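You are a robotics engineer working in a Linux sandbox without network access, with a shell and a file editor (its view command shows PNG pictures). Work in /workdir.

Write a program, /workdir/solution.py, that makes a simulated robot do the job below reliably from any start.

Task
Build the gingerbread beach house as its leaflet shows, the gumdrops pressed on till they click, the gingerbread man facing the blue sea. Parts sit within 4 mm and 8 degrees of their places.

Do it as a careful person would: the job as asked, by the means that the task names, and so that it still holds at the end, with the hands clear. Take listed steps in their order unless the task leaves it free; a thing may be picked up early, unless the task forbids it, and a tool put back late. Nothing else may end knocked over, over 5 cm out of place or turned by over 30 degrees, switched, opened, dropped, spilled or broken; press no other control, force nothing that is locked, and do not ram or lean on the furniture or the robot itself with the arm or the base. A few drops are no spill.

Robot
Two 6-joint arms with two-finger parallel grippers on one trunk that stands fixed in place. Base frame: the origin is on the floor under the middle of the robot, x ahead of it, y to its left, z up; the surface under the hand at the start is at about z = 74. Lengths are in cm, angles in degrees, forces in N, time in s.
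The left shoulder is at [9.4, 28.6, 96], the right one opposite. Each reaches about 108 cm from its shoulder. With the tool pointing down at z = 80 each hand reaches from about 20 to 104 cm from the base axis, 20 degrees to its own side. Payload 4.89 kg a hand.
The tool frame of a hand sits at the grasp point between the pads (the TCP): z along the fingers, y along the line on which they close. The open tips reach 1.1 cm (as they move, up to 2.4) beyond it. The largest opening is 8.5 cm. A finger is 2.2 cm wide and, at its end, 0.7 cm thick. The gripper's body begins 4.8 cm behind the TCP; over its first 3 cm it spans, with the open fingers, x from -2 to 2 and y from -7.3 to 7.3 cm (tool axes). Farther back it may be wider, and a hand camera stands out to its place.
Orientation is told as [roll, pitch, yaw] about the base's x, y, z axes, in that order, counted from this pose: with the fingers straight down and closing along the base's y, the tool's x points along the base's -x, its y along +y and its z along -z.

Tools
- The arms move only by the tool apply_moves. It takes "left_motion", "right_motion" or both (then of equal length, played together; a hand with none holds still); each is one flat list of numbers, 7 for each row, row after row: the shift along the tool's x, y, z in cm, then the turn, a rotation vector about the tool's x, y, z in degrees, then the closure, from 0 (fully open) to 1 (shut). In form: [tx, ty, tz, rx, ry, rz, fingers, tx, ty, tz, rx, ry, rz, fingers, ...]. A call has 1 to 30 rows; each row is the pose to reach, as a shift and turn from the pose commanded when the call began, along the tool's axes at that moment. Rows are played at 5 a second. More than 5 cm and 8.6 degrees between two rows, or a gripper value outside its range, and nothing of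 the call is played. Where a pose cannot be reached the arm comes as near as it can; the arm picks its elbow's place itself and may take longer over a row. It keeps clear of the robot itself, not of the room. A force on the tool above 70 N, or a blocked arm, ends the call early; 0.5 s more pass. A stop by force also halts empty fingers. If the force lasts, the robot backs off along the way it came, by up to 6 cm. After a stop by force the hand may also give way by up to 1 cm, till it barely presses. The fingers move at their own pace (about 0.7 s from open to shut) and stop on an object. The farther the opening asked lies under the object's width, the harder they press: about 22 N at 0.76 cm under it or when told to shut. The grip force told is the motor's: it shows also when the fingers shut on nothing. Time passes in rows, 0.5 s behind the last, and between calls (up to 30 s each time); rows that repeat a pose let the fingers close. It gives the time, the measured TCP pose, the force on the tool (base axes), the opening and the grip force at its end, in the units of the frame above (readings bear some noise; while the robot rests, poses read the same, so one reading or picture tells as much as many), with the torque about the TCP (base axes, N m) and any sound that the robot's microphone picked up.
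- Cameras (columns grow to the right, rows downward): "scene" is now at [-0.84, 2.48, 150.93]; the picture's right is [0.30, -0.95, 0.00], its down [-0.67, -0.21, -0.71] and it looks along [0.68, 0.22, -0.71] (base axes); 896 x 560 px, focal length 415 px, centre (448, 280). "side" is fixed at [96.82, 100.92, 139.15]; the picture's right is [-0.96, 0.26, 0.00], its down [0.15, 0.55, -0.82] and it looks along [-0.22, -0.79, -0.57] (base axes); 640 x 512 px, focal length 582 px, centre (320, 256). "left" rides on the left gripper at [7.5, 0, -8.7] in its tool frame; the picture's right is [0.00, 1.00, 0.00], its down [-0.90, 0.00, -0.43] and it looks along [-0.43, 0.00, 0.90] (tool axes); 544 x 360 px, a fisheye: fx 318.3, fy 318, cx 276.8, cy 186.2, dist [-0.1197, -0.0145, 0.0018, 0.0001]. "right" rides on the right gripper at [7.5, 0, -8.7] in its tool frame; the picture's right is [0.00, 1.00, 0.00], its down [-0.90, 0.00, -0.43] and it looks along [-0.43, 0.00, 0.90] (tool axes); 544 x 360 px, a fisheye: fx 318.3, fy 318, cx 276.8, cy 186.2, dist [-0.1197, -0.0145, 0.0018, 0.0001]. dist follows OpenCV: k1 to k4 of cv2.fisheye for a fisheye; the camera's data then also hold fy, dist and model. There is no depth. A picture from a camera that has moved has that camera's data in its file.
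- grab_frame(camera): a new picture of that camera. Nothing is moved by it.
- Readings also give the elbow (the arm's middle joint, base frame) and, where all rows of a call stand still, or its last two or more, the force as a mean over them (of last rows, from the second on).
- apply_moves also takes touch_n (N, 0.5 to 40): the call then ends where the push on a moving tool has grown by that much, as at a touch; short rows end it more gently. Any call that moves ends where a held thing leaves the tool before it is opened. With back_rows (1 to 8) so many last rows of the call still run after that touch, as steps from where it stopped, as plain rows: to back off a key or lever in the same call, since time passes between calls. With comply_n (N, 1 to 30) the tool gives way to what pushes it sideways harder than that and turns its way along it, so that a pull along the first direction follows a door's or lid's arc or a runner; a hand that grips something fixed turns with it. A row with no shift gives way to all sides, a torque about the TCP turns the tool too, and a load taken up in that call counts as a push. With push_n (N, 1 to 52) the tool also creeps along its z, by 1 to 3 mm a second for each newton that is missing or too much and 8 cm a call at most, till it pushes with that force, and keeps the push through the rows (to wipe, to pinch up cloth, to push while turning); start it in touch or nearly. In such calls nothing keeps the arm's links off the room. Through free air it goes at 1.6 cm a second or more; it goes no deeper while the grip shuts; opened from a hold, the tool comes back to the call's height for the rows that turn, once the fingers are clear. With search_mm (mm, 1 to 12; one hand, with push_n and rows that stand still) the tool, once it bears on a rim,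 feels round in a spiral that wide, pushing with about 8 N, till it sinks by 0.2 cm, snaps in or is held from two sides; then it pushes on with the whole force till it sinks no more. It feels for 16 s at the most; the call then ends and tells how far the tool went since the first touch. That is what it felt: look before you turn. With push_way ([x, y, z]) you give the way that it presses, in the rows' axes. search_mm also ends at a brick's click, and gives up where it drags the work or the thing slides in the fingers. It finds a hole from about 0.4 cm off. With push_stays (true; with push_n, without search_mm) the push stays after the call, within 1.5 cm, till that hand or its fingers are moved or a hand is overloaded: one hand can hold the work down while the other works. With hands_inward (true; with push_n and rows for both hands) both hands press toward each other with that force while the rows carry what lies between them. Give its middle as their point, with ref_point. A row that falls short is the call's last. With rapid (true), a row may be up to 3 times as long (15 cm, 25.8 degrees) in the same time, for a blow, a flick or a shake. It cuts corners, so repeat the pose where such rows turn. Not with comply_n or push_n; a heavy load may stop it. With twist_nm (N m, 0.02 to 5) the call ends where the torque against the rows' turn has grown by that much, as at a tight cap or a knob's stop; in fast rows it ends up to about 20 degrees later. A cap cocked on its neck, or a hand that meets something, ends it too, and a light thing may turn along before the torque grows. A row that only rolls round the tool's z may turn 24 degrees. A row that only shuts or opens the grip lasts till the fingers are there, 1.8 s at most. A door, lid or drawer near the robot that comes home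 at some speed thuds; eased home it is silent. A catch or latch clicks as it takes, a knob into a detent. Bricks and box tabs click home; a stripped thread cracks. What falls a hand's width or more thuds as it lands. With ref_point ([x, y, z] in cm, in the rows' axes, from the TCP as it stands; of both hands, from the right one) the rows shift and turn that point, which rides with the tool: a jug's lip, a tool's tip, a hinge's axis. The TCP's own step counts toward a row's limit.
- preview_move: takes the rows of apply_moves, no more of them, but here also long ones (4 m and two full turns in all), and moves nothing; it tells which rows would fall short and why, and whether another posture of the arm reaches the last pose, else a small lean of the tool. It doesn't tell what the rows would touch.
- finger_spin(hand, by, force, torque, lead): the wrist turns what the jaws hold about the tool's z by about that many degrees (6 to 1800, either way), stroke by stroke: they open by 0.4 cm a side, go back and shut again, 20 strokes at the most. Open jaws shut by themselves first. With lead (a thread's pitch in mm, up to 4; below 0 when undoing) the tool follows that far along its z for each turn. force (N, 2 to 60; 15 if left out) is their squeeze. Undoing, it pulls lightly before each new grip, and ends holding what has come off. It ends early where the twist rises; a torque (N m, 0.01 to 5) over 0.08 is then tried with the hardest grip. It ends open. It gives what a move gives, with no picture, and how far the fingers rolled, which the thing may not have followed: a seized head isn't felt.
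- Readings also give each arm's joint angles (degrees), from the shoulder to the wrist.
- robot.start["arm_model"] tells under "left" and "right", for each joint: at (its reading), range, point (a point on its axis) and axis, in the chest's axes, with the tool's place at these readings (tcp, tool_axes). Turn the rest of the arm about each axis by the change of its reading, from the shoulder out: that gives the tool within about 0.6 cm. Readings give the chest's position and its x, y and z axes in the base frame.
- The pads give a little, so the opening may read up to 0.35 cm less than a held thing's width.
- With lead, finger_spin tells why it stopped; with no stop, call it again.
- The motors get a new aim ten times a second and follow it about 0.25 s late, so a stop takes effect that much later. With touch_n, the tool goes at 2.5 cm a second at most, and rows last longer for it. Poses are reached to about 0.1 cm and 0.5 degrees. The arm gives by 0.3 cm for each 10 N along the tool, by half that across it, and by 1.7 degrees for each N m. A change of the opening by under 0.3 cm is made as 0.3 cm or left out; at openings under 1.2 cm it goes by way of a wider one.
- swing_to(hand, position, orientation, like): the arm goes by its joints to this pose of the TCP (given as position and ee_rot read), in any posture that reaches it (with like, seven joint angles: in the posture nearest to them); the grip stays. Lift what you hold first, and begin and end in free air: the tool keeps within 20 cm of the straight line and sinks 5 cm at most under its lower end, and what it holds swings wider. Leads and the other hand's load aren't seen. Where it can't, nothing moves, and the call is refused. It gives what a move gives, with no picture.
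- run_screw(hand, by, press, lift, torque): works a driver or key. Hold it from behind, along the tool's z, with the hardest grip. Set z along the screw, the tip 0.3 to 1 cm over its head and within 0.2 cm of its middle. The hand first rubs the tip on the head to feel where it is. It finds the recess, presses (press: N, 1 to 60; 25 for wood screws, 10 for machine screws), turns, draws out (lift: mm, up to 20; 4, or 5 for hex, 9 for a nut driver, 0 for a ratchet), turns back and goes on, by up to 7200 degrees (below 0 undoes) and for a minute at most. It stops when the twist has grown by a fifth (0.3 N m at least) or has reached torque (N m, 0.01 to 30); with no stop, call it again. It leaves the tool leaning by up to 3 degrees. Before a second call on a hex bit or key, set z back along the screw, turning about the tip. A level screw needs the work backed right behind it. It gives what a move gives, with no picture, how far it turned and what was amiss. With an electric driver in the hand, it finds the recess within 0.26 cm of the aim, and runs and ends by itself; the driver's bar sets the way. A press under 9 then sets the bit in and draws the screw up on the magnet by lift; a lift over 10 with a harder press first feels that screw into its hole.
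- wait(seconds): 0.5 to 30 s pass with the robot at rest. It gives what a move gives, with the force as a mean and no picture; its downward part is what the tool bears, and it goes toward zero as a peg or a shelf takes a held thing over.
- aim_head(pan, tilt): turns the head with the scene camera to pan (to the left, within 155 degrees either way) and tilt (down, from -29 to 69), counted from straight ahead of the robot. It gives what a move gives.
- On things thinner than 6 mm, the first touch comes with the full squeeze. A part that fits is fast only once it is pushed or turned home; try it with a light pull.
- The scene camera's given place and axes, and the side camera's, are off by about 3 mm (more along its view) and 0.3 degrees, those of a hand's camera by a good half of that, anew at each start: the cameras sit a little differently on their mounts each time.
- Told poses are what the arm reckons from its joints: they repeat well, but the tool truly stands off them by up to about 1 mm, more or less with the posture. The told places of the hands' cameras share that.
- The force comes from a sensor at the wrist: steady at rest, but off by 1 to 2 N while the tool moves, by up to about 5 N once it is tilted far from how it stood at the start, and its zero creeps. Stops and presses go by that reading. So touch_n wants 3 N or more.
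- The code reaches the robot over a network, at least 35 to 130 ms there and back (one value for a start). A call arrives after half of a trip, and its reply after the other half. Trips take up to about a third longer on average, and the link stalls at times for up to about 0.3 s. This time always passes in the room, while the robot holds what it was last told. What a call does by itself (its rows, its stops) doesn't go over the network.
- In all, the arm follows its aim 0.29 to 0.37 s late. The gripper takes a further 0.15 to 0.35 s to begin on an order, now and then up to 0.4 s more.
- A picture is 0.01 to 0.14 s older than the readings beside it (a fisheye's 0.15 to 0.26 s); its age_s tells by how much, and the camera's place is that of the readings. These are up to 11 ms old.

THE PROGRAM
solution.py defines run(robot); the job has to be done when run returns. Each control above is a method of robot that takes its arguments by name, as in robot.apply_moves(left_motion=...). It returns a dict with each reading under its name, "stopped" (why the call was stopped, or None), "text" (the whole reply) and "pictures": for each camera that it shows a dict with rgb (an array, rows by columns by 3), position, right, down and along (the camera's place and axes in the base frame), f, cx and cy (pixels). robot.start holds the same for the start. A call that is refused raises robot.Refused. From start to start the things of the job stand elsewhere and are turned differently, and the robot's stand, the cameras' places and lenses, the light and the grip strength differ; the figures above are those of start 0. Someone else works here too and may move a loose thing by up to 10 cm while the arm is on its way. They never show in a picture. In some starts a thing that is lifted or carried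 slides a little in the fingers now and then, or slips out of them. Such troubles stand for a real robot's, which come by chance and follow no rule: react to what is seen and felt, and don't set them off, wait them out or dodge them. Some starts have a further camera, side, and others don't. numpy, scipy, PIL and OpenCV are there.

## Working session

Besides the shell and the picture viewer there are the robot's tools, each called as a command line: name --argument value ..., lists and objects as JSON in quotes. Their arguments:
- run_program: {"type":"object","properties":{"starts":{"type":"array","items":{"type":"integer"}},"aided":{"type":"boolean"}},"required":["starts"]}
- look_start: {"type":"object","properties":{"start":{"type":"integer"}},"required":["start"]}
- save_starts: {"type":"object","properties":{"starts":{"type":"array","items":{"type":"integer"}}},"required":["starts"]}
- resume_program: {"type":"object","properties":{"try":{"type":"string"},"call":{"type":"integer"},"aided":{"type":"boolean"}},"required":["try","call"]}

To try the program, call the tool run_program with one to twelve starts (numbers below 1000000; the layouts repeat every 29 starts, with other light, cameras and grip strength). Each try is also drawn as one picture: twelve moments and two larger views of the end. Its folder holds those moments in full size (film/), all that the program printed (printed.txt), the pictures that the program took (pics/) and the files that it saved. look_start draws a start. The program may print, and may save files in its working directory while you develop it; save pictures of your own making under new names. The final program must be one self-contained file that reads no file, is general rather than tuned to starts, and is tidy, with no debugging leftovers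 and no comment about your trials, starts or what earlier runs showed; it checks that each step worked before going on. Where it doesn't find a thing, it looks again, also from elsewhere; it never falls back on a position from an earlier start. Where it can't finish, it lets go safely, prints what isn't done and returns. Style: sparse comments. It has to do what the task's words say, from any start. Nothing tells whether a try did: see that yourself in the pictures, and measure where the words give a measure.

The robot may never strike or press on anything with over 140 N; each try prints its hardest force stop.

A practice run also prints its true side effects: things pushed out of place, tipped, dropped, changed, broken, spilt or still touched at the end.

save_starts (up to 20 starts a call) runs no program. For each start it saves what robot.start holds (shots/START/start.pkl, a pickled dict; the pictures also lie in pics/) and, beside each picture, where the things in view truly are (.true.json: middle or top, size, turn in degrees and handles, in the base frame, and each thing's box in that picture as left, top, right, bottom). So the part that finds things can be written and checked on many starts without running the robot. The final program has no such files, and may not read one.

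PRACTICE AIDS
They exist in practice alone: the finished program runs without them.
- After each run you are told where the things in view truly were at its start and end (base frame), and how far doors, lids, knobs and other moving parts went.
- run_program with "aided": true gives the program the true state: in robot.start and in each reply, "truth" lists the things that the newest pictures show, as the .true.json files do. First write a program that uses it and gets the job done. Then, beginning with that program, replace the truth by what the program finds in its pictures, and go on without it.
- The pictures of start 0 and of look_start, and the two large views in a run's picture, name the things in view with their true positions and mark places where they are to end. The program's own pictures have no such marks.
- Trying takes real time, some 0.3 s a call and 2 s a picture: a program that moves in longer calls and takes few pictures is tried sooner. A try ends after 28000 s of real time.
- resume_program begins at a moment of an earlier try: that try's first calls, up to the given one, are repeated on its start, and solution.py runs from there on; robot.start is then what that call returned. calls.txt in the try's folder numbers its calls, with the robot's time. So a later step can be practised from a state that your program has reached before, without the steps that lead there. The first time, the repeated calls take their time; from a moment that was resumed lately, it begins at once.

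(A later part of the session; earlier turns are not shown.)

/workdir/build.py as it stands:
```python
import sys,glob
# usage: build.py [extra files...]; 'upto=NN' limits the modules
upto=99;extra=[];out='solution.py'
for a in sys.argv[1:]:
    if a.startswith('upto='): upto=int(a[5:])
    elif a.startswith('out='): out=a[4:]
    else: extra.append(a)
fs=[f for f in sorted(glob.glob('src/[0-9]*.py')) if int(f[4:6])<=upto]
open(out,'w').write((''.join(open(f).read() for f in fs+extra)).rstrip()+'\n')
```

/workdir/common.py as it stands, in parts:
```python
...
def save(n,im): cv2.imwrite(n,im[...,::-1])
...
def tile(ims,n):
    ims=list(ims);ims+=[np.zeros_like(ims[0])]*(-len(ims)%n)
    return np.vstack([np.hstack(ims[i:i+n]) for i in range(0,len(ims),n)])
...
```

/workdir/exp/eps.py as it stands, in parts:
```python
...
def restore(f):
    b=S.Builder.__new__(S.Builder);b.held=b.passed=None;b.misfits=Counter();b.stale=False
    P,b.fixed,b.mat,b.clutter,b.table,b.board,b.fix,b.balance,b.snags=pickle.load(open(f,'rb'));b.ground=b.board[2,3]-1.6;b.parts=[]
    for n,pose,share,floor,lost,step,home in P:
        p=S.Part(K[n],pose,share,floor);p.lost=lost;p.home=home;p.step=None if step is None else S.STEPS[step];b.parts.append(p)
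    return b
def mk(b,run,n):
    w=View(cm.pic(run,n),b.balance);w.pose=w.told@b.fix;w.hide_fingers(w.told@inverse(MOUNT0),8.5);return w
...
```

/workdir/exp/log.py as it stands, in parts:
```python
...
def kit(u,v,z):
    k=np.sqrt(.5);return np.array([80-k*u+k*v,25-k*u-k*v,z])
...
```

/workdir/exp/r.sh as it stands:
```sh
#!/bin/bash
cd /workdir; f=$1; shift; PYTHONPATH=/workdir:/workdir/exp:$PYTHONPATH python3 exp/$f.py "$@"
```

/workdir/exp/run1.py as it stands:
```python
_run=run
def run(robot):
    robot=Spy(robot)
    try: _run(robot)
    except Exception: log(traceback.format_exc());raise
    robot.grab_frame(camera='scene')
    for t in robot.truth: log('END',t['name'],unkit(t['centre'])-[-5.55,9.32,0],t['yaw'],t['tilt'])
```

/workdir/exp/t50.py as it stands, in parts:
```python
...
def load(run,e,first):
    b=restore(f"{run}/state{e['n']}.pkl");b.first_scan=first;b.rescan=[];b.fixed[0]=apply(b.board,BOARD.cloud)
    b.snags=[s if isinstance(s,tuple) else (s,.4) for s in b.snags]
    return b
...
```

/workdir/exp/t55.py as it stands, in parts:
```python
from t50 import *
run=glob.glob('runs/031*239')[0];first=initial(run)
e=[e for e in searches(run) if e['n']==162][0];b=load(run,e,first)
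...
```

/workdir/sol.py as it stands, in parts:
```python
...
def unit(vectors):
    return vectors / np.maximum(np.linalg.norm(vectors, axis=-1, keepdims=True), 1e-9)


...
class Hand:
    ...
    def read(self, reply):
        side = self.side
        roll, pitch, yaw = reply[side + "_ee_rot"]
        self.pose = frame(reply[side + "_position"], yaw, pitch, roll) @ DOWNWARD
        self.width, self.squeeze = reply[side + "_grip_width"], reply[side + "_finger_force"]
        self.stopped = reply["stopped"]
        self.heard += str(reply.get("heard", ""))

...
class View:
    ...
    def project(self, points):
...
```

View /workdir/o.png

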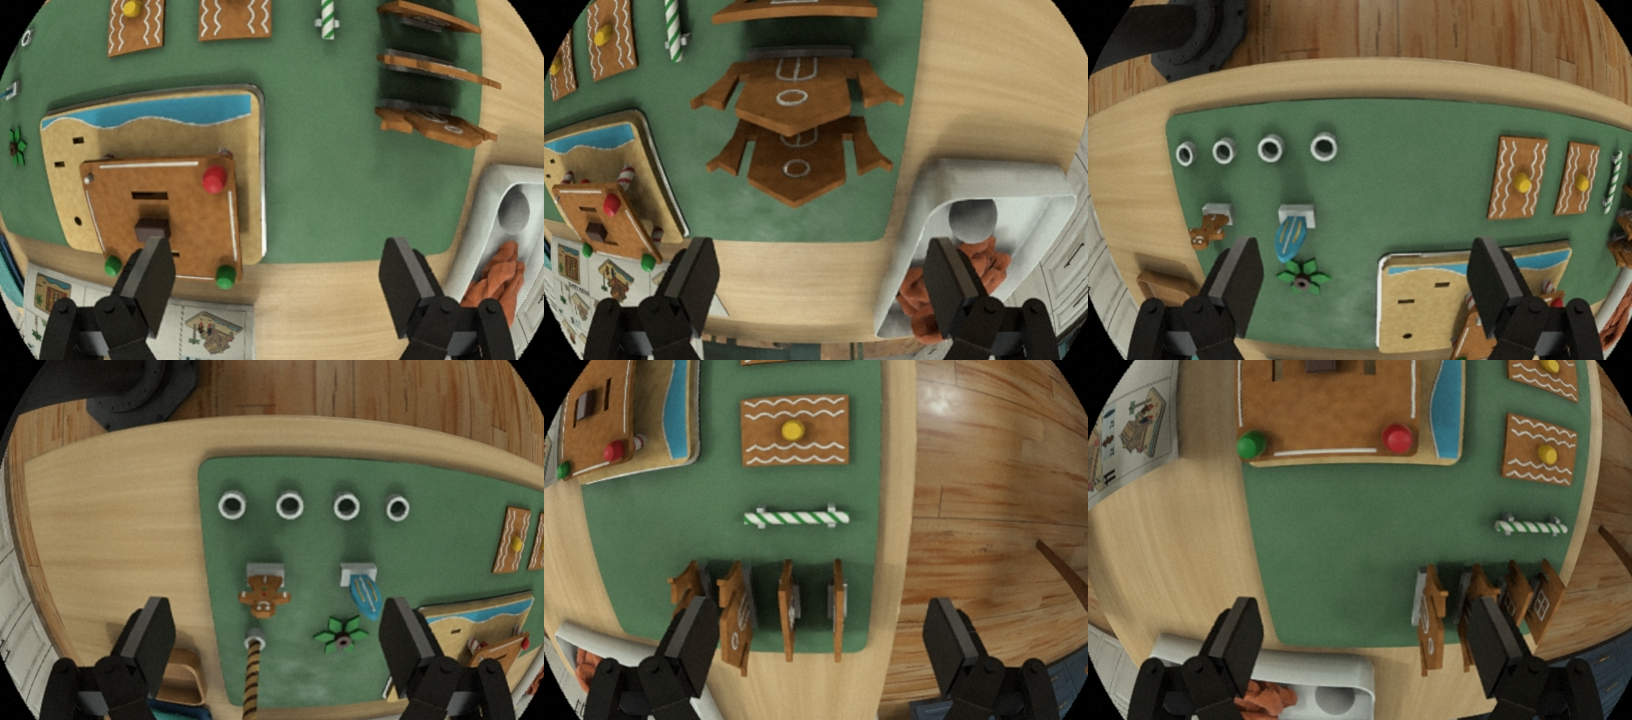

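```bash
cd /workdir && export OMP_NUM_THREADS=1; cat > exp/t56.py <<'E'
from t50 import *
run=glob.glob('runs/031*239')[0]
b=restore(run+'/state162.pkl');X=kit(-5.5,9.3,77.3);R=[]
for n in range(117,400):
    try: d=json.load(open(glob.glob(f'{run}/pics/{n:03d}_left.json')[0]))
    except Exception: continue
    e=np.array(d['position'])-X;el=np.degrees(np.arcsin(unit(e)[2]))
    if -unit(e)@d['along']>.75: R.append((el,n))
R.sort();ims=[];seen=[]
for el,n in R:
    v=mk(b,run,n)
    if any(np.linalg.norm(v.eye-s)<6 for s in seen): continue
    seen.append(v.eye);c=v.project(X);im=np.clip(v.rgb,0,255).astype(np.uint8)
    im=cv2.resize(cv2.getRectSubPix(im,(170,170),tuple(c.tolist())),(340,340),interpolation=cv2.INTER_CUBIC);cv2.putText(im,f'{n} el{el:.0f}',(4,16),0,.6,(255,255,0),2);ims.append(im)
    if len(ims)==8: break
save('o.png',tile(ims,4))
E
sed -i '1a import json' exp/t56.py; ls runs/031_start239/pics | sed -n 300,302p; exp/r.sh t56
```

```text
292_left.png
294_left.json
294_left.png
```

View /workdir/o.png

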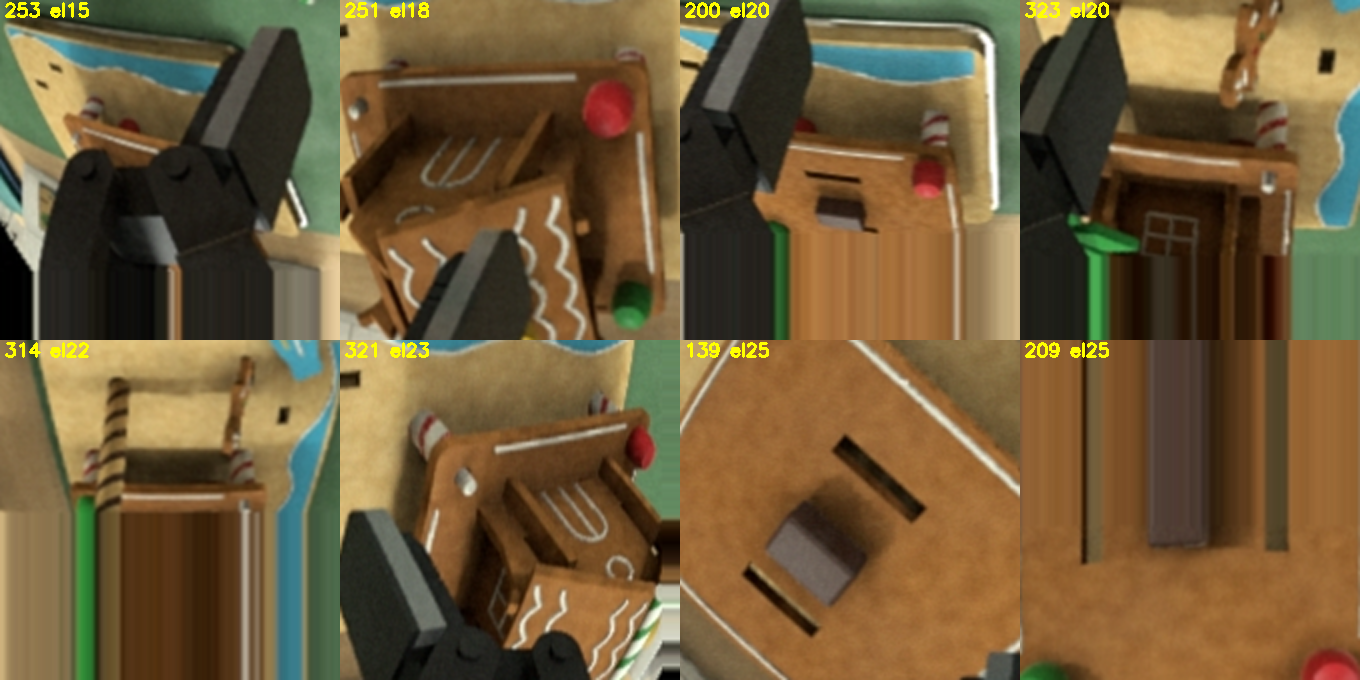

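```bash
cd /workdir && export OMP_NUM_THREADS=1 && (exp/r.sh t42 sol runs/031_start238 runs/031_start233 runs/027_start227 > /tmp/a.txt 2>&1 &  exp/r.sh t42 sol runs/031_start234 runs/027_start229 runs/027_start232 > /tmp/b.txt 2>&1; wait; cut -c1-60 /tmp/a.txt /tmp/b.txt); python3 build.py exp/log.py exp/run1.py
```

```text
031_start238 20 49 3426 [69, 34] de.61 ro.64 ro.63 pa.61 ga.
031_start233 20 48 3603 [69, 34] de.66 ro.73 ro.69 pa.67 ga.
027_start227 20 54 3595 [70, 34] de.70 ro.62 ro.60 pa.64 ga.
031_start234 20 49 3630 [70, 34] de.74 ro.72 ro.64 pa.61 ga.
027_start229 20 53 3606 [70, 34] de.64 ro.64 ro.62 pa.57 ga.
027_start232 20 53 3415 [70, 34] de.72 ro.66 ro.65 pa.66 ga.
```

run_program --starts '[241,242,243,244,245,246,247,248,249,250]' --aided true

```text
start 241: the program ran to its end; ended at 817 s after 462 calls; force stops 0; side effects: none; picture: runs/032_start241/film.png
truly, at the start (base frame, cm): candy stilt middle [59.9, 22.8, 77.9], turned -135.0 degrees; candy stilt middle [56.5, 19.4, 77.9], turned -135.0 degrees; candy stilt middle [53.1, 16.1, 77.9], turned -135.0 degrees; candy stilt middle [49.7, 12.7, 77.9], turned -135.0 degrees; gingerbread deck middle [106.3, 36.5, 76.0], turned -135.0 degrees; gingerbread gable middle [100.5, 44.5, 79.8], turned -135.0 degrees; gingerbread wall middle [94.0, 51.0, 77.6], turned -135.0 degrees; gingerbread roof middle [83.3, 40.3, 75.8], turned 32.0 degrees; gingerbread gable middle [97.2, 47.7, 79.8], turned -135.0 degrees; gingerbread wall middle [90.7, 54.2, 77.6], turned -135.0 degrees; gingerbread roof middle [75.4, 33.8, 75.8], turned -135.0 degrees; ridge candy middle [87.1, 45.5, 76.2], turned -135.0 degrees; palm trunk middle [61.3, 3.0, 81.6], turned -135.0 degrees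; palm top middle [67.2, 0.9, 75.6], turned 58.0 degrees; cookie surfboard middle [62.6, 15.9, 78.6], turned -135.0 degrees; gingerbread man middle [56.4, 9.8, 78.3], turned -135.0 degrees
truly, at the end (base frame, cm): candy stilt middle [83.3, 21.4, 78.3], turned -121.0 degrees; candy stilt middle [91.3, 29.5, 78.3], turned -132.0 degrees; candy stilt middle [89.7, 15.1, 78.3], turned -135.0 degrees; candy stilt middle [97.8, 23.2, 78.3], turned -121.0 degrees; gingerbread deck middle [90.5, 22.3, 80.8], turned -135.0 degrees; gingerbread gable middle [88.5, 24.3, 84.2], turned -135.0 degrees; gingerbread wall middle [88.4, 20.0, 83.1], turned 135.0 degrees; gingerbread roof middle [92.7, 24.5, 88.0], turned 46.0 degrees; gingerbread gable middle [92.6, 20.3, 84.2], turned -135.0 degrees; gingerbread wall middle [92.8, 24.5, 83.2], turned 135.0 degrees; gingerbread roof middle [88.3, 20.1, 88.0], turned -134.0 degrees; ridge candy middle [90.6, 22.3, 89.5], turned -134.0 degrees; palm trunk middle [83.5, 11.6, 82.0], turned -121.0 degrees; palm top middle [83.5, 11.6, 88.2], turned 75.0 degrees; cookie surfboard middle [79.0, 20.3, 79.0], turned -135.0 degrees; gingerbread man middle [78.0, 15.9, 78.6], turned -135.0 degrees
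The beach house is built.

start 242: the program ran to its end; ended at 806 s after 455 calls; force stops 0; side effects: none; picture: runs/032_start242/film.png
truly, at the start (base frame, cm): candy stilt middle [59.9, 22.8, 77.9], turned -135.0 degrees; candy stilt middle [56.5, 19.4, 77.9], turned -135.0 degrees; candy stilt middle [53.1, 16.1, 77.9], turned -135.0 degrees; candy stilt middle [49.7, 12.7, 77.9], turned -135.0 degrees; gingerbread deck middle [106.3, 36.5, 76.0], turned -135.0 degrees; gingerbread gable middle [100.5, 44.5, 79.8], turned -135.0 degrees; gingerbread wall middle [94.0, 51.0, 77.6], turned -135.0 degrees; gingerbread roof middle [81.2, 42.9, 75.8], turned -117.0 degrees; gingerbread gable middle [97.2, 47.7, 79.8], turned -135.0 degrees; gingerbread wall middle [90.7, 54.2, 77.6], turned -135.0 degrees; gingerbread roof middle [66.8, 29.4, 75.8], turned 90.0 degrees; ridge candy middle [87.1, 45.5, 76.2], turned -135.0 degrees; palm trunk middle [61.3, 3.0, 81.6], turned -135.0 degrees; palm top middle [66.3, 10.0, 75.6], turned 146.0 degrees; cookie surfboard middle [62.6, 15.9, 78.6], turned -135.0 degrees; gingerbread man middle [56.4, 9.8, 78.3], turned -135.0 degrees
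truly, at the end (base frame, cm): candy stilt middle [83.3, 21.5, 78.3], turned -121.0 degrees; candy stilt middle [91.4, 29.5, 78.3], turned -135.0 degrees; candy stilt middle [89.7, 15.1, 78.3], turned -136.0 degrees; candy stilt middle [97.7, 23.2, 78.3], turned -121.0 degrees; gingerbread deck middle [90.5, 22.3, 80.8], turned -135.0 degrees; gingerbread gable middle [88.4, 24.3, 84.2], turned -134.0 degrees; gingerbread wall middle [88.2, 20.1, 83.1], turned 135.0 degrees; gingerbread roof middle [92.7, 24.5, 88.0], turned -134.0 degrees; gingerbread gable middle [92.5, 20.3, 84.3], turned -135.0 degrees; gingerbread wall middle [92.7, 24.6, 83.1], turned 135.0 degrees; gingerbread roof middle [88.2, 20.2, 88.0], turned 46.0 degrees; ridge candy middle [90.5, 22.3, 89.5], turned -134.0 degrees; palm trunk middle [83.4, 11.6, 82.0], turned -119.0 degrees; palm top middle [83.5, 11.6, 88.2], turned 136.0 degrees; cookie surfboard middle [78.9, 20.4, 79.0], turned -135.0 degrees; gingerbread man middle [77.9, 16.0, 78.6], turned -134.0 degrees
The beach house is built.

start 243: the program ran to its end; ended at 818 s after 458 calls; force stops 0; side effects: none; picture: runs/032_start243/film.png
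truly, at the start (base frame, cm): candy stilt middle [59.9, 22.8, 77.9], turned -135.0 degrees; candy stilt middle [56.5, 19.4, 77.9], turned -135.0 degrees; candy stilt middle [53.1, 16.1, 77.9], turned -135.0 degrees; candy stilt middle [49.7, 12.7, 77.9], turned -135.0 degrees; gingerbread deck middle [108.7, 39.1, 76.0], turned -52.0 degrees; gingerbread gable middle [100.5, 44.5, 79.8], turned -135.0 degrees; gingerbread wall middle [94.0, 51.0, 77.6], turned -135.0 degrees; gingerbread roof middle [81.9, 40.3, 75.8], turned -135.0 degrees; gingerbread gable middle [97.2, 47.7, 79.8], turned -135.0 degrees; gingerbread wall middle [90.7, 54.2, 77.6], turned -135.0 degrees; gingerbread roof middle [71.6, 37.0, 75.8], turned -114.0 degrees; ridge candy middle [87.1, 45.5, 76.2], turned -135.0 degrees; palm trunk middle [61.3, 3.0, 81.6], turned -135.0 degrees; palm top middle [71.3, 8.3, 75.6], turned -14.0 degrees; cookie surfboard middle [62.6, 15.9, 78.6], turned -135.0 degrees; gingerbread man middle [56.4, 9.8, 78.3], turned -135.0 degrees
truly, at the end (base frame, cm): candy stilt middle [83.3, 21.4, 78.3], turned -121.0 degrees; candy stilt middle [91.4, 29.5, 78.3], turned -135.0 degrees; candy stilt middle [89.7, 15.1, 78.3], turned -135.0 degrees; candy stilt middle [97.8, 23.2, 78.3], turned -121.0 degrees; gingerbread deck middle [90.5, 22.3, 80.8], turned -135.0 degrees; gingerbread gable middle [88.5, 24.2, 84.2], turned -135.0 degrees; gingerbread wall middle [88.3, 20.0, 83.1], turned 135.0 degrees; gingerbread roof middle [92.7, 24.5, 88.0], turned -134.0 degrees; gingerbread gable middle [92.6, 20.3, 84.2], turned -135.0 degrees; gingerbread wall middle [92.9, 24.5, 83.1], turned 134.0 degrees; gingerbread roof middle [88.3, 20.1, 88.0], turned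 -134.0 degrees; ridge candy middle [90.5, 22.3, 89.5], turned -134.0 degrees; palm trunk middle [83.4, 11.5, 82.0], turned -119.0 degrees; palm top middle [83.5, 11.5, 88.2], turned 16.0 degrees; cookie surfboard middle [79.0, 20.3, 79.0], turned -135.0 degrees; gingerbread man middle [78.0, 16.0, 78.6], turned -135.0 degrees
The beach house is built.

start 244: the program ran to its end; ended at 1113 s after 618 calls; force stops 0; side effects: none; picture: runs/032_start244/film.png
truly, at the start (base frame, cm): candy stilt middle [59.9, 22.8, 77.9], turned -135.0 degrees; candy stilt middle [56.5, 19.4, 77.9], turned -135.0 degrees; candy stilt middle [53.1, 16.1, 77.9], turned -135.0 degrees; candy stilt middle [49.7, 12.7, 77.9], turned -135.0 degrees; gingerbread deck middle [110.1, 36.6, 76.0], turned 44.0 degrees; gingerbread gable middle [100.5, 44.5, 79.8], turned -135.0 degrees; gingerbread wall middle [94.0, 51.0, 77.6], turned -135.0 degrees; gingerbread roof middle [76.0, 45.3, 75.8], turned -45.0 degrees; gingerbread gable middle [97.2, 47.7, 79.8], turned -135.0 degrees; gingerbread wall middle [90.7, 54.2, 77.6], turned -135.0 degrees; gingerbread roof middle [75.4, 33.8, 75.8], turned -135.0 degrees; ridge candy middle [87.1, 45.5, 76.2], turned -135.0 degrees; palm trunk middle [61.3, 3.0, 81.6], turned -135.0 degrees; palm top middle [71.1, 3.7, 75.6], turned -70.0 degrees; cookie surfboard middle [62.6, 15.9, 78.6], turned -135.0 degrees; gingerbread man middle [56.4, 9.8, 78.3], turned -135.0 degrees
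truly, at the end (base frame, cm): candy stilt middle [83.3, 21.5, 78.3], turned -120.0 degrees; candy stilt middle [91.4, 29.6, 78.3], turned -136.0 degrees; candy stilt middle [89.7, 15.1, 78.3], turned -135.0 degrees; candy stilt middle [97.8, 23.2, 78.3], turned -122.0 degrees; gingerbread deck middle [90.5, 22.3, 80.8], turned 45.0 degrees; gingerbread gable middle [88.5, 24.3, 84.2], turned -135.0 degrees; gingerbread wall middle [88.2, 20.1, 83.1], turned 135.0 degrees; gingerbread roof middle [92.7, 24.5, 88.0], turned -135.0 degrees; gingerbread gable middle [92.5, 20.3, 84.2], turned -135.0 degrees; gingerbread wall middle [92.8, 24.6, 83.1], turned 135.0 degrees; gingerbread roof middle [88.3, 20.2, 88.0], turned -135.0 degrees; ridge candy middle [90.5, 22.4, 89.5], turned -135.0 degrees; palm trunk middle [83.5, 11.6, 82.0], turned -121.0 degrees; palm top middle [83.5, 11.7, 88.2], turned -45.0 degrees; cookie surfboard middle [78.9, 20.4, 79.0], turned -135.0 degrees; gingerbread man middle [77.9, 15.9, 78.6], turned -135.0 degrees
Trying again: the fingers missed the roof.
The beach house is built.

start 245: the program ran to its end; ended at 798 s after 452 calls; force stops 0; side effects: none; picture: runs/032_start245/film.png
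truly, at the start (base frame, cm): candy stilt middle [59.9, 22.8, 77.9], turned -135.0 degrees; candy stilt middle [56.5, 19.4, 77.9], turned -135.0 degrees; candy stilt middle [53.1, 16.1, 77.9], turned -135.0 degrees; candy stilt middle [49.7, 12.7, 77.9], turned -135.0 degrees; gingerbread deck middle [107.7, 31.9, 76.0], turned -125.0 degrees; gingerbread gable middle [100.5, 44.5, 79.8], turned -135.0 degrees; gingerbread wall middle [94.0, 51.0, 77.6], turned -135.0 degrees; gingerbread roof middle [79.1, 42.6, 75.8], turned -132.0 degrees; gingerbread gable middle [97.2, 47.7, 79.8], turned -135.0 degrees; gingerbread wall middle [90.7, 54.2, 77.6], turned -135.0 degrees; gingerbread roof middle [75.4, 33.8, 75.8], turned -135.0 degrees; ridge candy middle [87.1, 45.5, 76.2], turned -135.0 degrees; palm trunk middle [61.3, 3.0, 81.6], turned -135.0 degrees; palm top middle [73.0, 2.6, 75.6], turned -89.0 degrees; cookie surfboard middle [62.6, 15.9, 78.6], turned -135.0 degrees; gingerbread man middle [56.4, 9.8, 78.3], turned -135.0 degrees
truly, at the end (base frame, cm): candy stilt middle [83.3, 21.5, 78.3], turned -120.0 degrees; candy stilt middle [91.3, 29.6, 78.3], turned -135.0 degrees; candy stilt middle [89.7, 15.1, 78.3], turned -133.0 degrees; candy stilt middle [97.7, 23.2, 78.3], turned -120.0 degrees; gingerbread deck middle [90.5, 22.3, 80.8], turned -135.0 degrees; gingerbread gable middle [88.4, 24.3, 84.2], turned -135.0 degrees; gingerbread wall middle [88.2, 20.1, 83.1], turned 136.0 degrees; gingerbread roof middle [92.6, 24.5, 88.0], turned -134.0 degrees; gingerbread gable middle [92.5, 20.3, 84.2], turned -135.0 degrees; gingerbread wall middle [92.7, 24.5, 83.1], turned 135.0 degrees; gingerbread roof middle [88.2, 20.1, 88.0], turned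 -134.0 degrees; ridge candy middle [90.5, 22.3, 89.5], turned -134.0 degrees; palm trunk middle [83.5, 11.6, 82.0], turned -120.0 degrees; palm top middle [83.5, 11.7, 88.2], turned -104.0 degrees; cookie surfboard middle [78.9, 20.4, 79.0], turned -135.0 degrees; gingerbread man middle [77.9, 16.0, 78.6], turned -135.0 degrees
The beach house is built.

start 246: the program ran to its end; ended at 779 s after 458 calls; force stops 0; side effects: none; picture: runs/032_start246/film.png
truly, at the start (base frame, cm): candy stilt middle [59.9, 22.8, 77.9], turned -135.0 degrees; candy stilt middle [56.5, 19.4, 77.9], turned -135.0 degrees; candy stilt middle [53.1, 16.1, 77.9], turned -135.0 degrees; candy stilt middle [49.7, 12.7, 77.9], turned -135.0 degrees; gingerbread deck middle [106.2, 33.9, 76.0], turned -138.0 degrees; gingerbread gable middle [100.5, 44.5, 79.8], turned -135.0 degrees; gingerbread wall middle [94.0, 51.0, 77.6], turned -135.0 degrees; gingerbread roof middle [81.9, 40.3, 75.8], turned -135.0 degrees; gingerbread gable middle [97.2, 47.7, 79.8], turned -135.0 degrees; gingerbread wall middle [90.7, 54.2, 77.6], turned -135.0 degrees; gingerbread roof middle [73.3, 36.8, 75.8], turned 37.0 degrees; ridge candy middle [87.1, 45.5, 76.2], turned -135.0 degrees; palm trunk middle [61.3, 3.0, 81.6], turned -135.0 degrees; palm top middle [69.8, 3.6, 75.6], turned 24.0 degrees; cookie surfboard middle [62.6, 15.9, 78.6], turned -135.0 degrees; gingerbread man middle [56.4, 9.8, 78.3], turned -135.0 degrees
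truly, at the end (base frame, cm): candy stilt middle [83.3, 21.5, 78.3], turned -123.0 degrees; candy stilt middle [91.4, 29.6, 78.3], turned -134.0 degrees; candy stilt middle [89.7, 15.1, 78.3], turned -135.0 degrees; candy stilt middle [97.8, 23.2, 78.3], turned -121.0 degrees; gingerbread deck middle [90.6, 22.4, 80.8], turned -135.0 degrees; gingerbread gable middle [88.5, 24.4, 84.2], turned -136.0 degrees; gingerbread wall middle [88.3, 20.1, 83.1], turned 135.0 degrees; gingerbread roof middle [88.3, 20.2, 88.0], turned -135.0 degrees; gingerbread gable middle [92.6, 20.4, 84.2], turned -135.0 degrees; gingerbread wall middle [92.8, 24.6, 83.1], turned 135.0 degrees; gingerbread roof middle [92.7, 24.6, 88.0], turned 45.0 degrees; ridge candy middle [90.5, 22.3, 89.5], turned -135.0 degrees; palm trunk middle [83.4, 11.6, 82.0], turned -121.0 degrees; palm top middle [83.4, 11.7, 88.2], turned 13.0 degrees; cookie surfboard middle [78.9, 20.4, 79.0], turned -135.0 degrees; gingerbread man middle [77.9, 16.0, 78.6], turned -135.0 degrees
The beach house is built.

start 247: the program ran to its end; ended at 757 s after 447 calls; force stops 0; side effects: none; picture: runs/032_start247/film.png
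truly, at the start (base frame, cm): candy stilt middle [59.9, 22.8, 77.9], turned -135.0 degrees; candy stilt middle [56.5, 19.4, 77.9], turned -135.0 degrees; candy stilt middle [53.1, 16.1, 77.9], turned -135.0 degrees; candy stilt middle [49.7, 12.7, 77.9], turned -135.0 degrees; gingerbread deck middle [106.3, 36.5, 76.0], turned -135.0 degrees; gingerbread gable middle [100.5, 44.5, 79.8], turned -135.0 degrees; gingerbread wall middle [94.0, 51.0, 77.6], turned -135.0 degrees; gingerbread roof middle [79.7, 42.8, 75.8], turned -61.0 degrees; gingerbread gable middle [97.2, 47.7, 79.8], turned -135.0 degrees; gingerbread wall middle [90.7, 54.2, 77.6], turned -135.0 degrees; gingerbread roof middle [67.6, 33.7, 75.8], turned 132.0 degrees; ridge candy middle [87.1, 45.5, 76.2], turned -135.0 degrees; palm trunk middle [61.3, 3.0, 81.6], turned -135.0 degrees; palm top middle [69.2, -0.1, 75.6], turned 104.0 degrees; cookie surfboard middle [62.6, 15.9, 78.6], turned -135.0 degrees; gingerbread man middle [56.4, 9.8, 78.3], turned -135.0 degrees
truly, at the end (base frame, cm): candy stilt middle [83.3, 21.4, 78.3], turned -120.0 degrees; candy stilt middle [91.4, 29.5, 78.3], turned -136.0 degrees; candy stilt middle [89.7, 15.1, 78.3], turned -135.0 degrees; candy stilt middle [97.8, 23.2, 78.3], turned -120.0 degrees; gingerbread deck middle [90.5, 22.4, 80.8], turned -135.0 degrees; gingerbread gable middle [88.5, 24.3, 84.2], turned -135.0 degrees; gingerbread wall middle [88.3, 20.1, 83.1], turned 135.0 degrees; gingerbread roof middle [92.8, 24.4, 88.0], turned -135.0 degrees; gingerbread gable middle [92.6, 20.3, 84.2], turned -135.0 degrees; gingerbread wall middle [92.8, 24.5, 83.1], turned 136.0 degrees; gingerbread roof middle [88.4, 20.1, 88.0], turned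 -135.0 degrees; ridge candy middle [90.5, 22.3, 89.5], turned -135.0 degrees; palm trunk middle [83.4, 11.6, 82.0], turned -120.0 degrees; palm top middle [83.4, 11.6, 88.2], turned 135.0 degrees; cookie surfboard middle [78.9, 20.4, 79.0], turned -135.0 degrees; gingerbread man middle [77.9, 15.9, 78.6], turned -135.0 degrees
The beach house is built.

start 248: the program ran to its end; ended at 761 s after 447 calls; force stops 0; side effects: none; picture: runs/032_start248/film.png
truly, at the start (base frame, cm): candy stilt middle [59.9, 22.8, 77.9], turned -135.0 degrees; candy stilt middle [56.5, 19.4, 77.9], turned -135.0 degrees; candy stilt middle [53.1, 16.1, 77.9], turned -135.0 degrees; candy stilt middle [49.7, 12.7, 77.9], turned -135.0 degrees; gingerbread deck middle [106.2, 35.1, 76.0], turned -172.0 degrees; gingerbread gable middle [100.5, 44.5, 79.8], turned -135.0 degrees; gingerbread wall middle [94.0, 51.0, 77.6], turned -135.0 degrees; gingerbread roof middle [81.9, 40.3, 75.8], turned -135.0 degrees; gingerbread gable middle [97.2, 47.7, 79.8], turned -135.0 degrees; gingerbread wall middle [90.7, 54.2, 77.6], turned -135.0 degrees; gingerbread roof middle [75.4, 33.8, 75.8], turned -135.0 degrees; ridge candy middle [87.1, 45.5, 76.2], turned -135.0 degrees; palm trunk middle [61.3, 3.0, 81.6], turned -135.0 degrees; palm top middle [78.3, 3.2, 75.6], turned -160.0 degrees; cookie surfboard middle [62.6, 15.9, 78.6], turned -135.0 degrees; gingerbread man middle [56.4, 9.8, 78.3], turned -135.0 degrees
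truly, at the end (base frame, cm): candy stilt middle [83.3, 21.4, 78.3], turned -120.0 degrees; candy stilt middle [91.3, 29.6, 78.3], turned -135.0 degrees; candy stilt middle [89.7, 15.1, 78.3], turned -136.0 degrees; candy stilt middle [97.8, 23.2, 78.3], turned -120.0 degrees; gingerbread deck middle [90.4, 22.3, 80.8], turned -135.0 degrees; gingerbread gable middle [88.4, 24.3, 84.2], turned -135.0 degrees; gingerbread wall middle [88.2, 20.1, 83.1], turned 135.0 degrees; gingerbread roof middle [88.3, 20.1, 88.0], turned -135.0 degrees; gingerbread gable middle [92.5, 20.3, 84.2], turned -135.0 degrees; gingerbread wall middle [92.7, 24.6, 83.1], turned 135.0 degrees; gingerbread roof middle [92.7, 24.4, 88.0], turned -135.0 degrees; ridge candy middle [90.5, 22.2, 89.5], turned -135.0 degrees; palm trunk middle [83.5, 11.6, 82.0], turned -120.0 degrees; palm top middle [83.5, 11.7, 88.2], turned -167.0 degrees; cookie surfboard middle [78.9, 20.4, 79.0], turned -135.0 degrees; gingerbread man middle [78.0, 16.0, 78.6], turned -135.0 degrees
The beach house is built.

start 249: the program ran to its end; ended at 924 s after 519 calls; force stops 0; side effects: none; picture: runs/032_start249/film.png
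truly, at the start (base frame, cm): candy stilt middle [59.9, 22.8, 77.9], turned -135.0 degrees; candy stilt middle [56.5, 19.4, 77.9], turned -135.0 degrees; candy stilt middle [53.1, 16.1, 77.9], turned -135.0 degrees; candy stilt middle [49.7, 12.7, 77.9], turned -135.0 degrees; gingerbread deck middle [106.3, 36.5, 76.0], turned -135.0 degrees; gingerbread gable middle [100.5, 44.5, 79.8], turned -135.0 degrees; gingerbread wall middle [94.0, 51.0, 77.6], turned -135.0 degrees; gingerbread roof middle [81.9, 40.3, 75.8], turned -135.0 degrees; gingerbread gable middle [97.2, 47.7, 79.8], turned -135.0 degrees; gingerbread wall middle [90.7, 54.2, 77.6], turned -135.0 degrees; gingerbread roof middle [72.9, 34.6, 75.8], turned 31.0 degrees; ridge candy middle [87.1, 45.5, 76.2], turned -135.0 degrees; palm trunk middle [61.3, 3.0, 81.6], turned -135.0 degrees; palm top middle [70.8, 8.4, 75.6], turned 171.0 degrees; cookie surfboard middle [62.6, 15.9, 78.6], turned -135.0 degrees; gingerbread man middle [56.4, 9.8, 78.3], turned -135.0 degrees
truly, at the end (base frame, cm): candy stilt middle [83.3, 21.5, 78.3], turned -120.0 degrees; candy stilt middle [91.4, 29.6, 78.3], turned -134.0 degrees; candy stilt middle [89.7, 15.1, 78.3], turned -135.0 degrees; candy stilt middle [97.8, 23.2, 78.3], turned -121.0 degrees; gingerbread deck middle [90.5, 22.3, 80.8], turned -135.0 degrees; gingerbread gable middle [88.5, 24.4, 84.2], turned -135.0 degrees; gingerbread wall middle [88.3, 20.1, 83.1], turned 135.0 degrees; gingerbread roof middle [88.3, 20.2, 88.0], turned -135.0 degrees; gingerbread gable middle [92.6, 20.4, 84.2], turned -135.0 degrees; gingerbread wall middle [92.9, 24.6, 83.1], turned 135.0 degrees; gingerbread roof middle [92.7, 24.6, 88.0], turned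 46.0 degrees; ridge candy middle [90.6, 22.3, 89.5], turned -134.0 degrees; palm trunk middle [83.4, 11.6, 82.0], turned -119.0 degrees; palm top middle [83.4, 11.6, 88.2], turned -166.0 degrees; cookie surfboard middle [79.0, 20.3, 79.0], turned -135.0 degrees; gingerbread man middle [77.9, 15.9, 78.6], turned -135.0 degrees
Trying again: the gingerbread man left the fingers.
The beach house is built.

start 250: the program ran to its end; ended at 953 s after 549 calls; force stops 0; side effects: none; picture: runs/032_start250/film.png
truly, at the start (base frame, cm): candy stilt middle [59.9, 22.8, 77.9], turned -135.0 degrees; candy stilt middle [56.5, 19.4, 77.9], turned -135.0 degrees; candy stilt middle [53.1, 16.1, 77.9], turned -135.0 degrees; candy stilt middle [49.7, 12.7, 77.9], turned -135.0 degrees; gingerbread deck middle [106.3, 36.5, 76.0], turned -135.0 degrees; gingerbread gable middle [100.5, 44.5, 79.8], turned -135.0 degrees; gingerbread wall middle [94.0, 51.0, 77.6], turned -135.0 degrees; gingerbread roof middle [78.7, 44.6, 75.8], turned -120.0 degrees; gingerbread gable middle [97.2, 47.7, 79.8], turned -135.0 degrees; gingerbread wall middle [90.7, 54.2, 77.6], turned -135.0 degrees; gingerbread roof middle [70.5, 37.1, 75.8], turned -49.0 degrees; ridge candy middle [87.1, 45.5, 76.2], turned -135.0 degrees; palm trunk middle [61.3, 3.0, 81.6], turned -135.0 degrees; palm top middle [66.8, 6.2, 75.6], turned -70.0 degrees; cookie surfboard middle [62.6, 15.9, 78.6], turned -135.0 degrees; gingerbread man middle [56.4, 9.8, 78.3], turned -135.0 degrees
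truly, at the end (base frame, cm): candy stilt middle [83.3, 21.5, 78.3], turned -121.0 degrees; candy stilt middle [91.4, 29.5, 78.3], turned -134.0 degrees; candy stilt middle [89.7, 15.1, 78.3], turned -135.0 degrees; candy stilt middle [97.8, 23.2, 78.3], turned -120.0 degrees; gingerbread deck middle [90.5, 22.3, 80.8], turned -135.0 degrees; gingerbread gable middle [88.5, 24.4, 84.2], turned -135.0 degrees; gingerbread wall middle [88.1, 20.1, 83.1], turned 136.0 degrees; gingerbread roof middle [92.7, 24.6, 88.0], turned -135.0 degrees; gingerbread gable middle [92.5, 20.4, 84.2], turned -135.0 degrees; gingerbread wall middle [92.7, 24.7, 83.1], turned 135.0 degrees; gingerbread roof middle [88.3, 20.1, 88.0], turned 45.0 degrees; ridge candy middle [90.5, 22.4, 89.5], turned -135.0 degrees; palm trunk middle [83.4, 11.6, 82.0], turned -122.0 degrees; palm top middle [83.3, 11.6, 88.2], turned -45.0 degrees; cookie surfboard middle [78.9, 20.4, 79.0], turned -135.0 degrees; gingerbread man middle [77.9, 16.0, 78.6], turned -135.0 degrees
The beach house is built.
```

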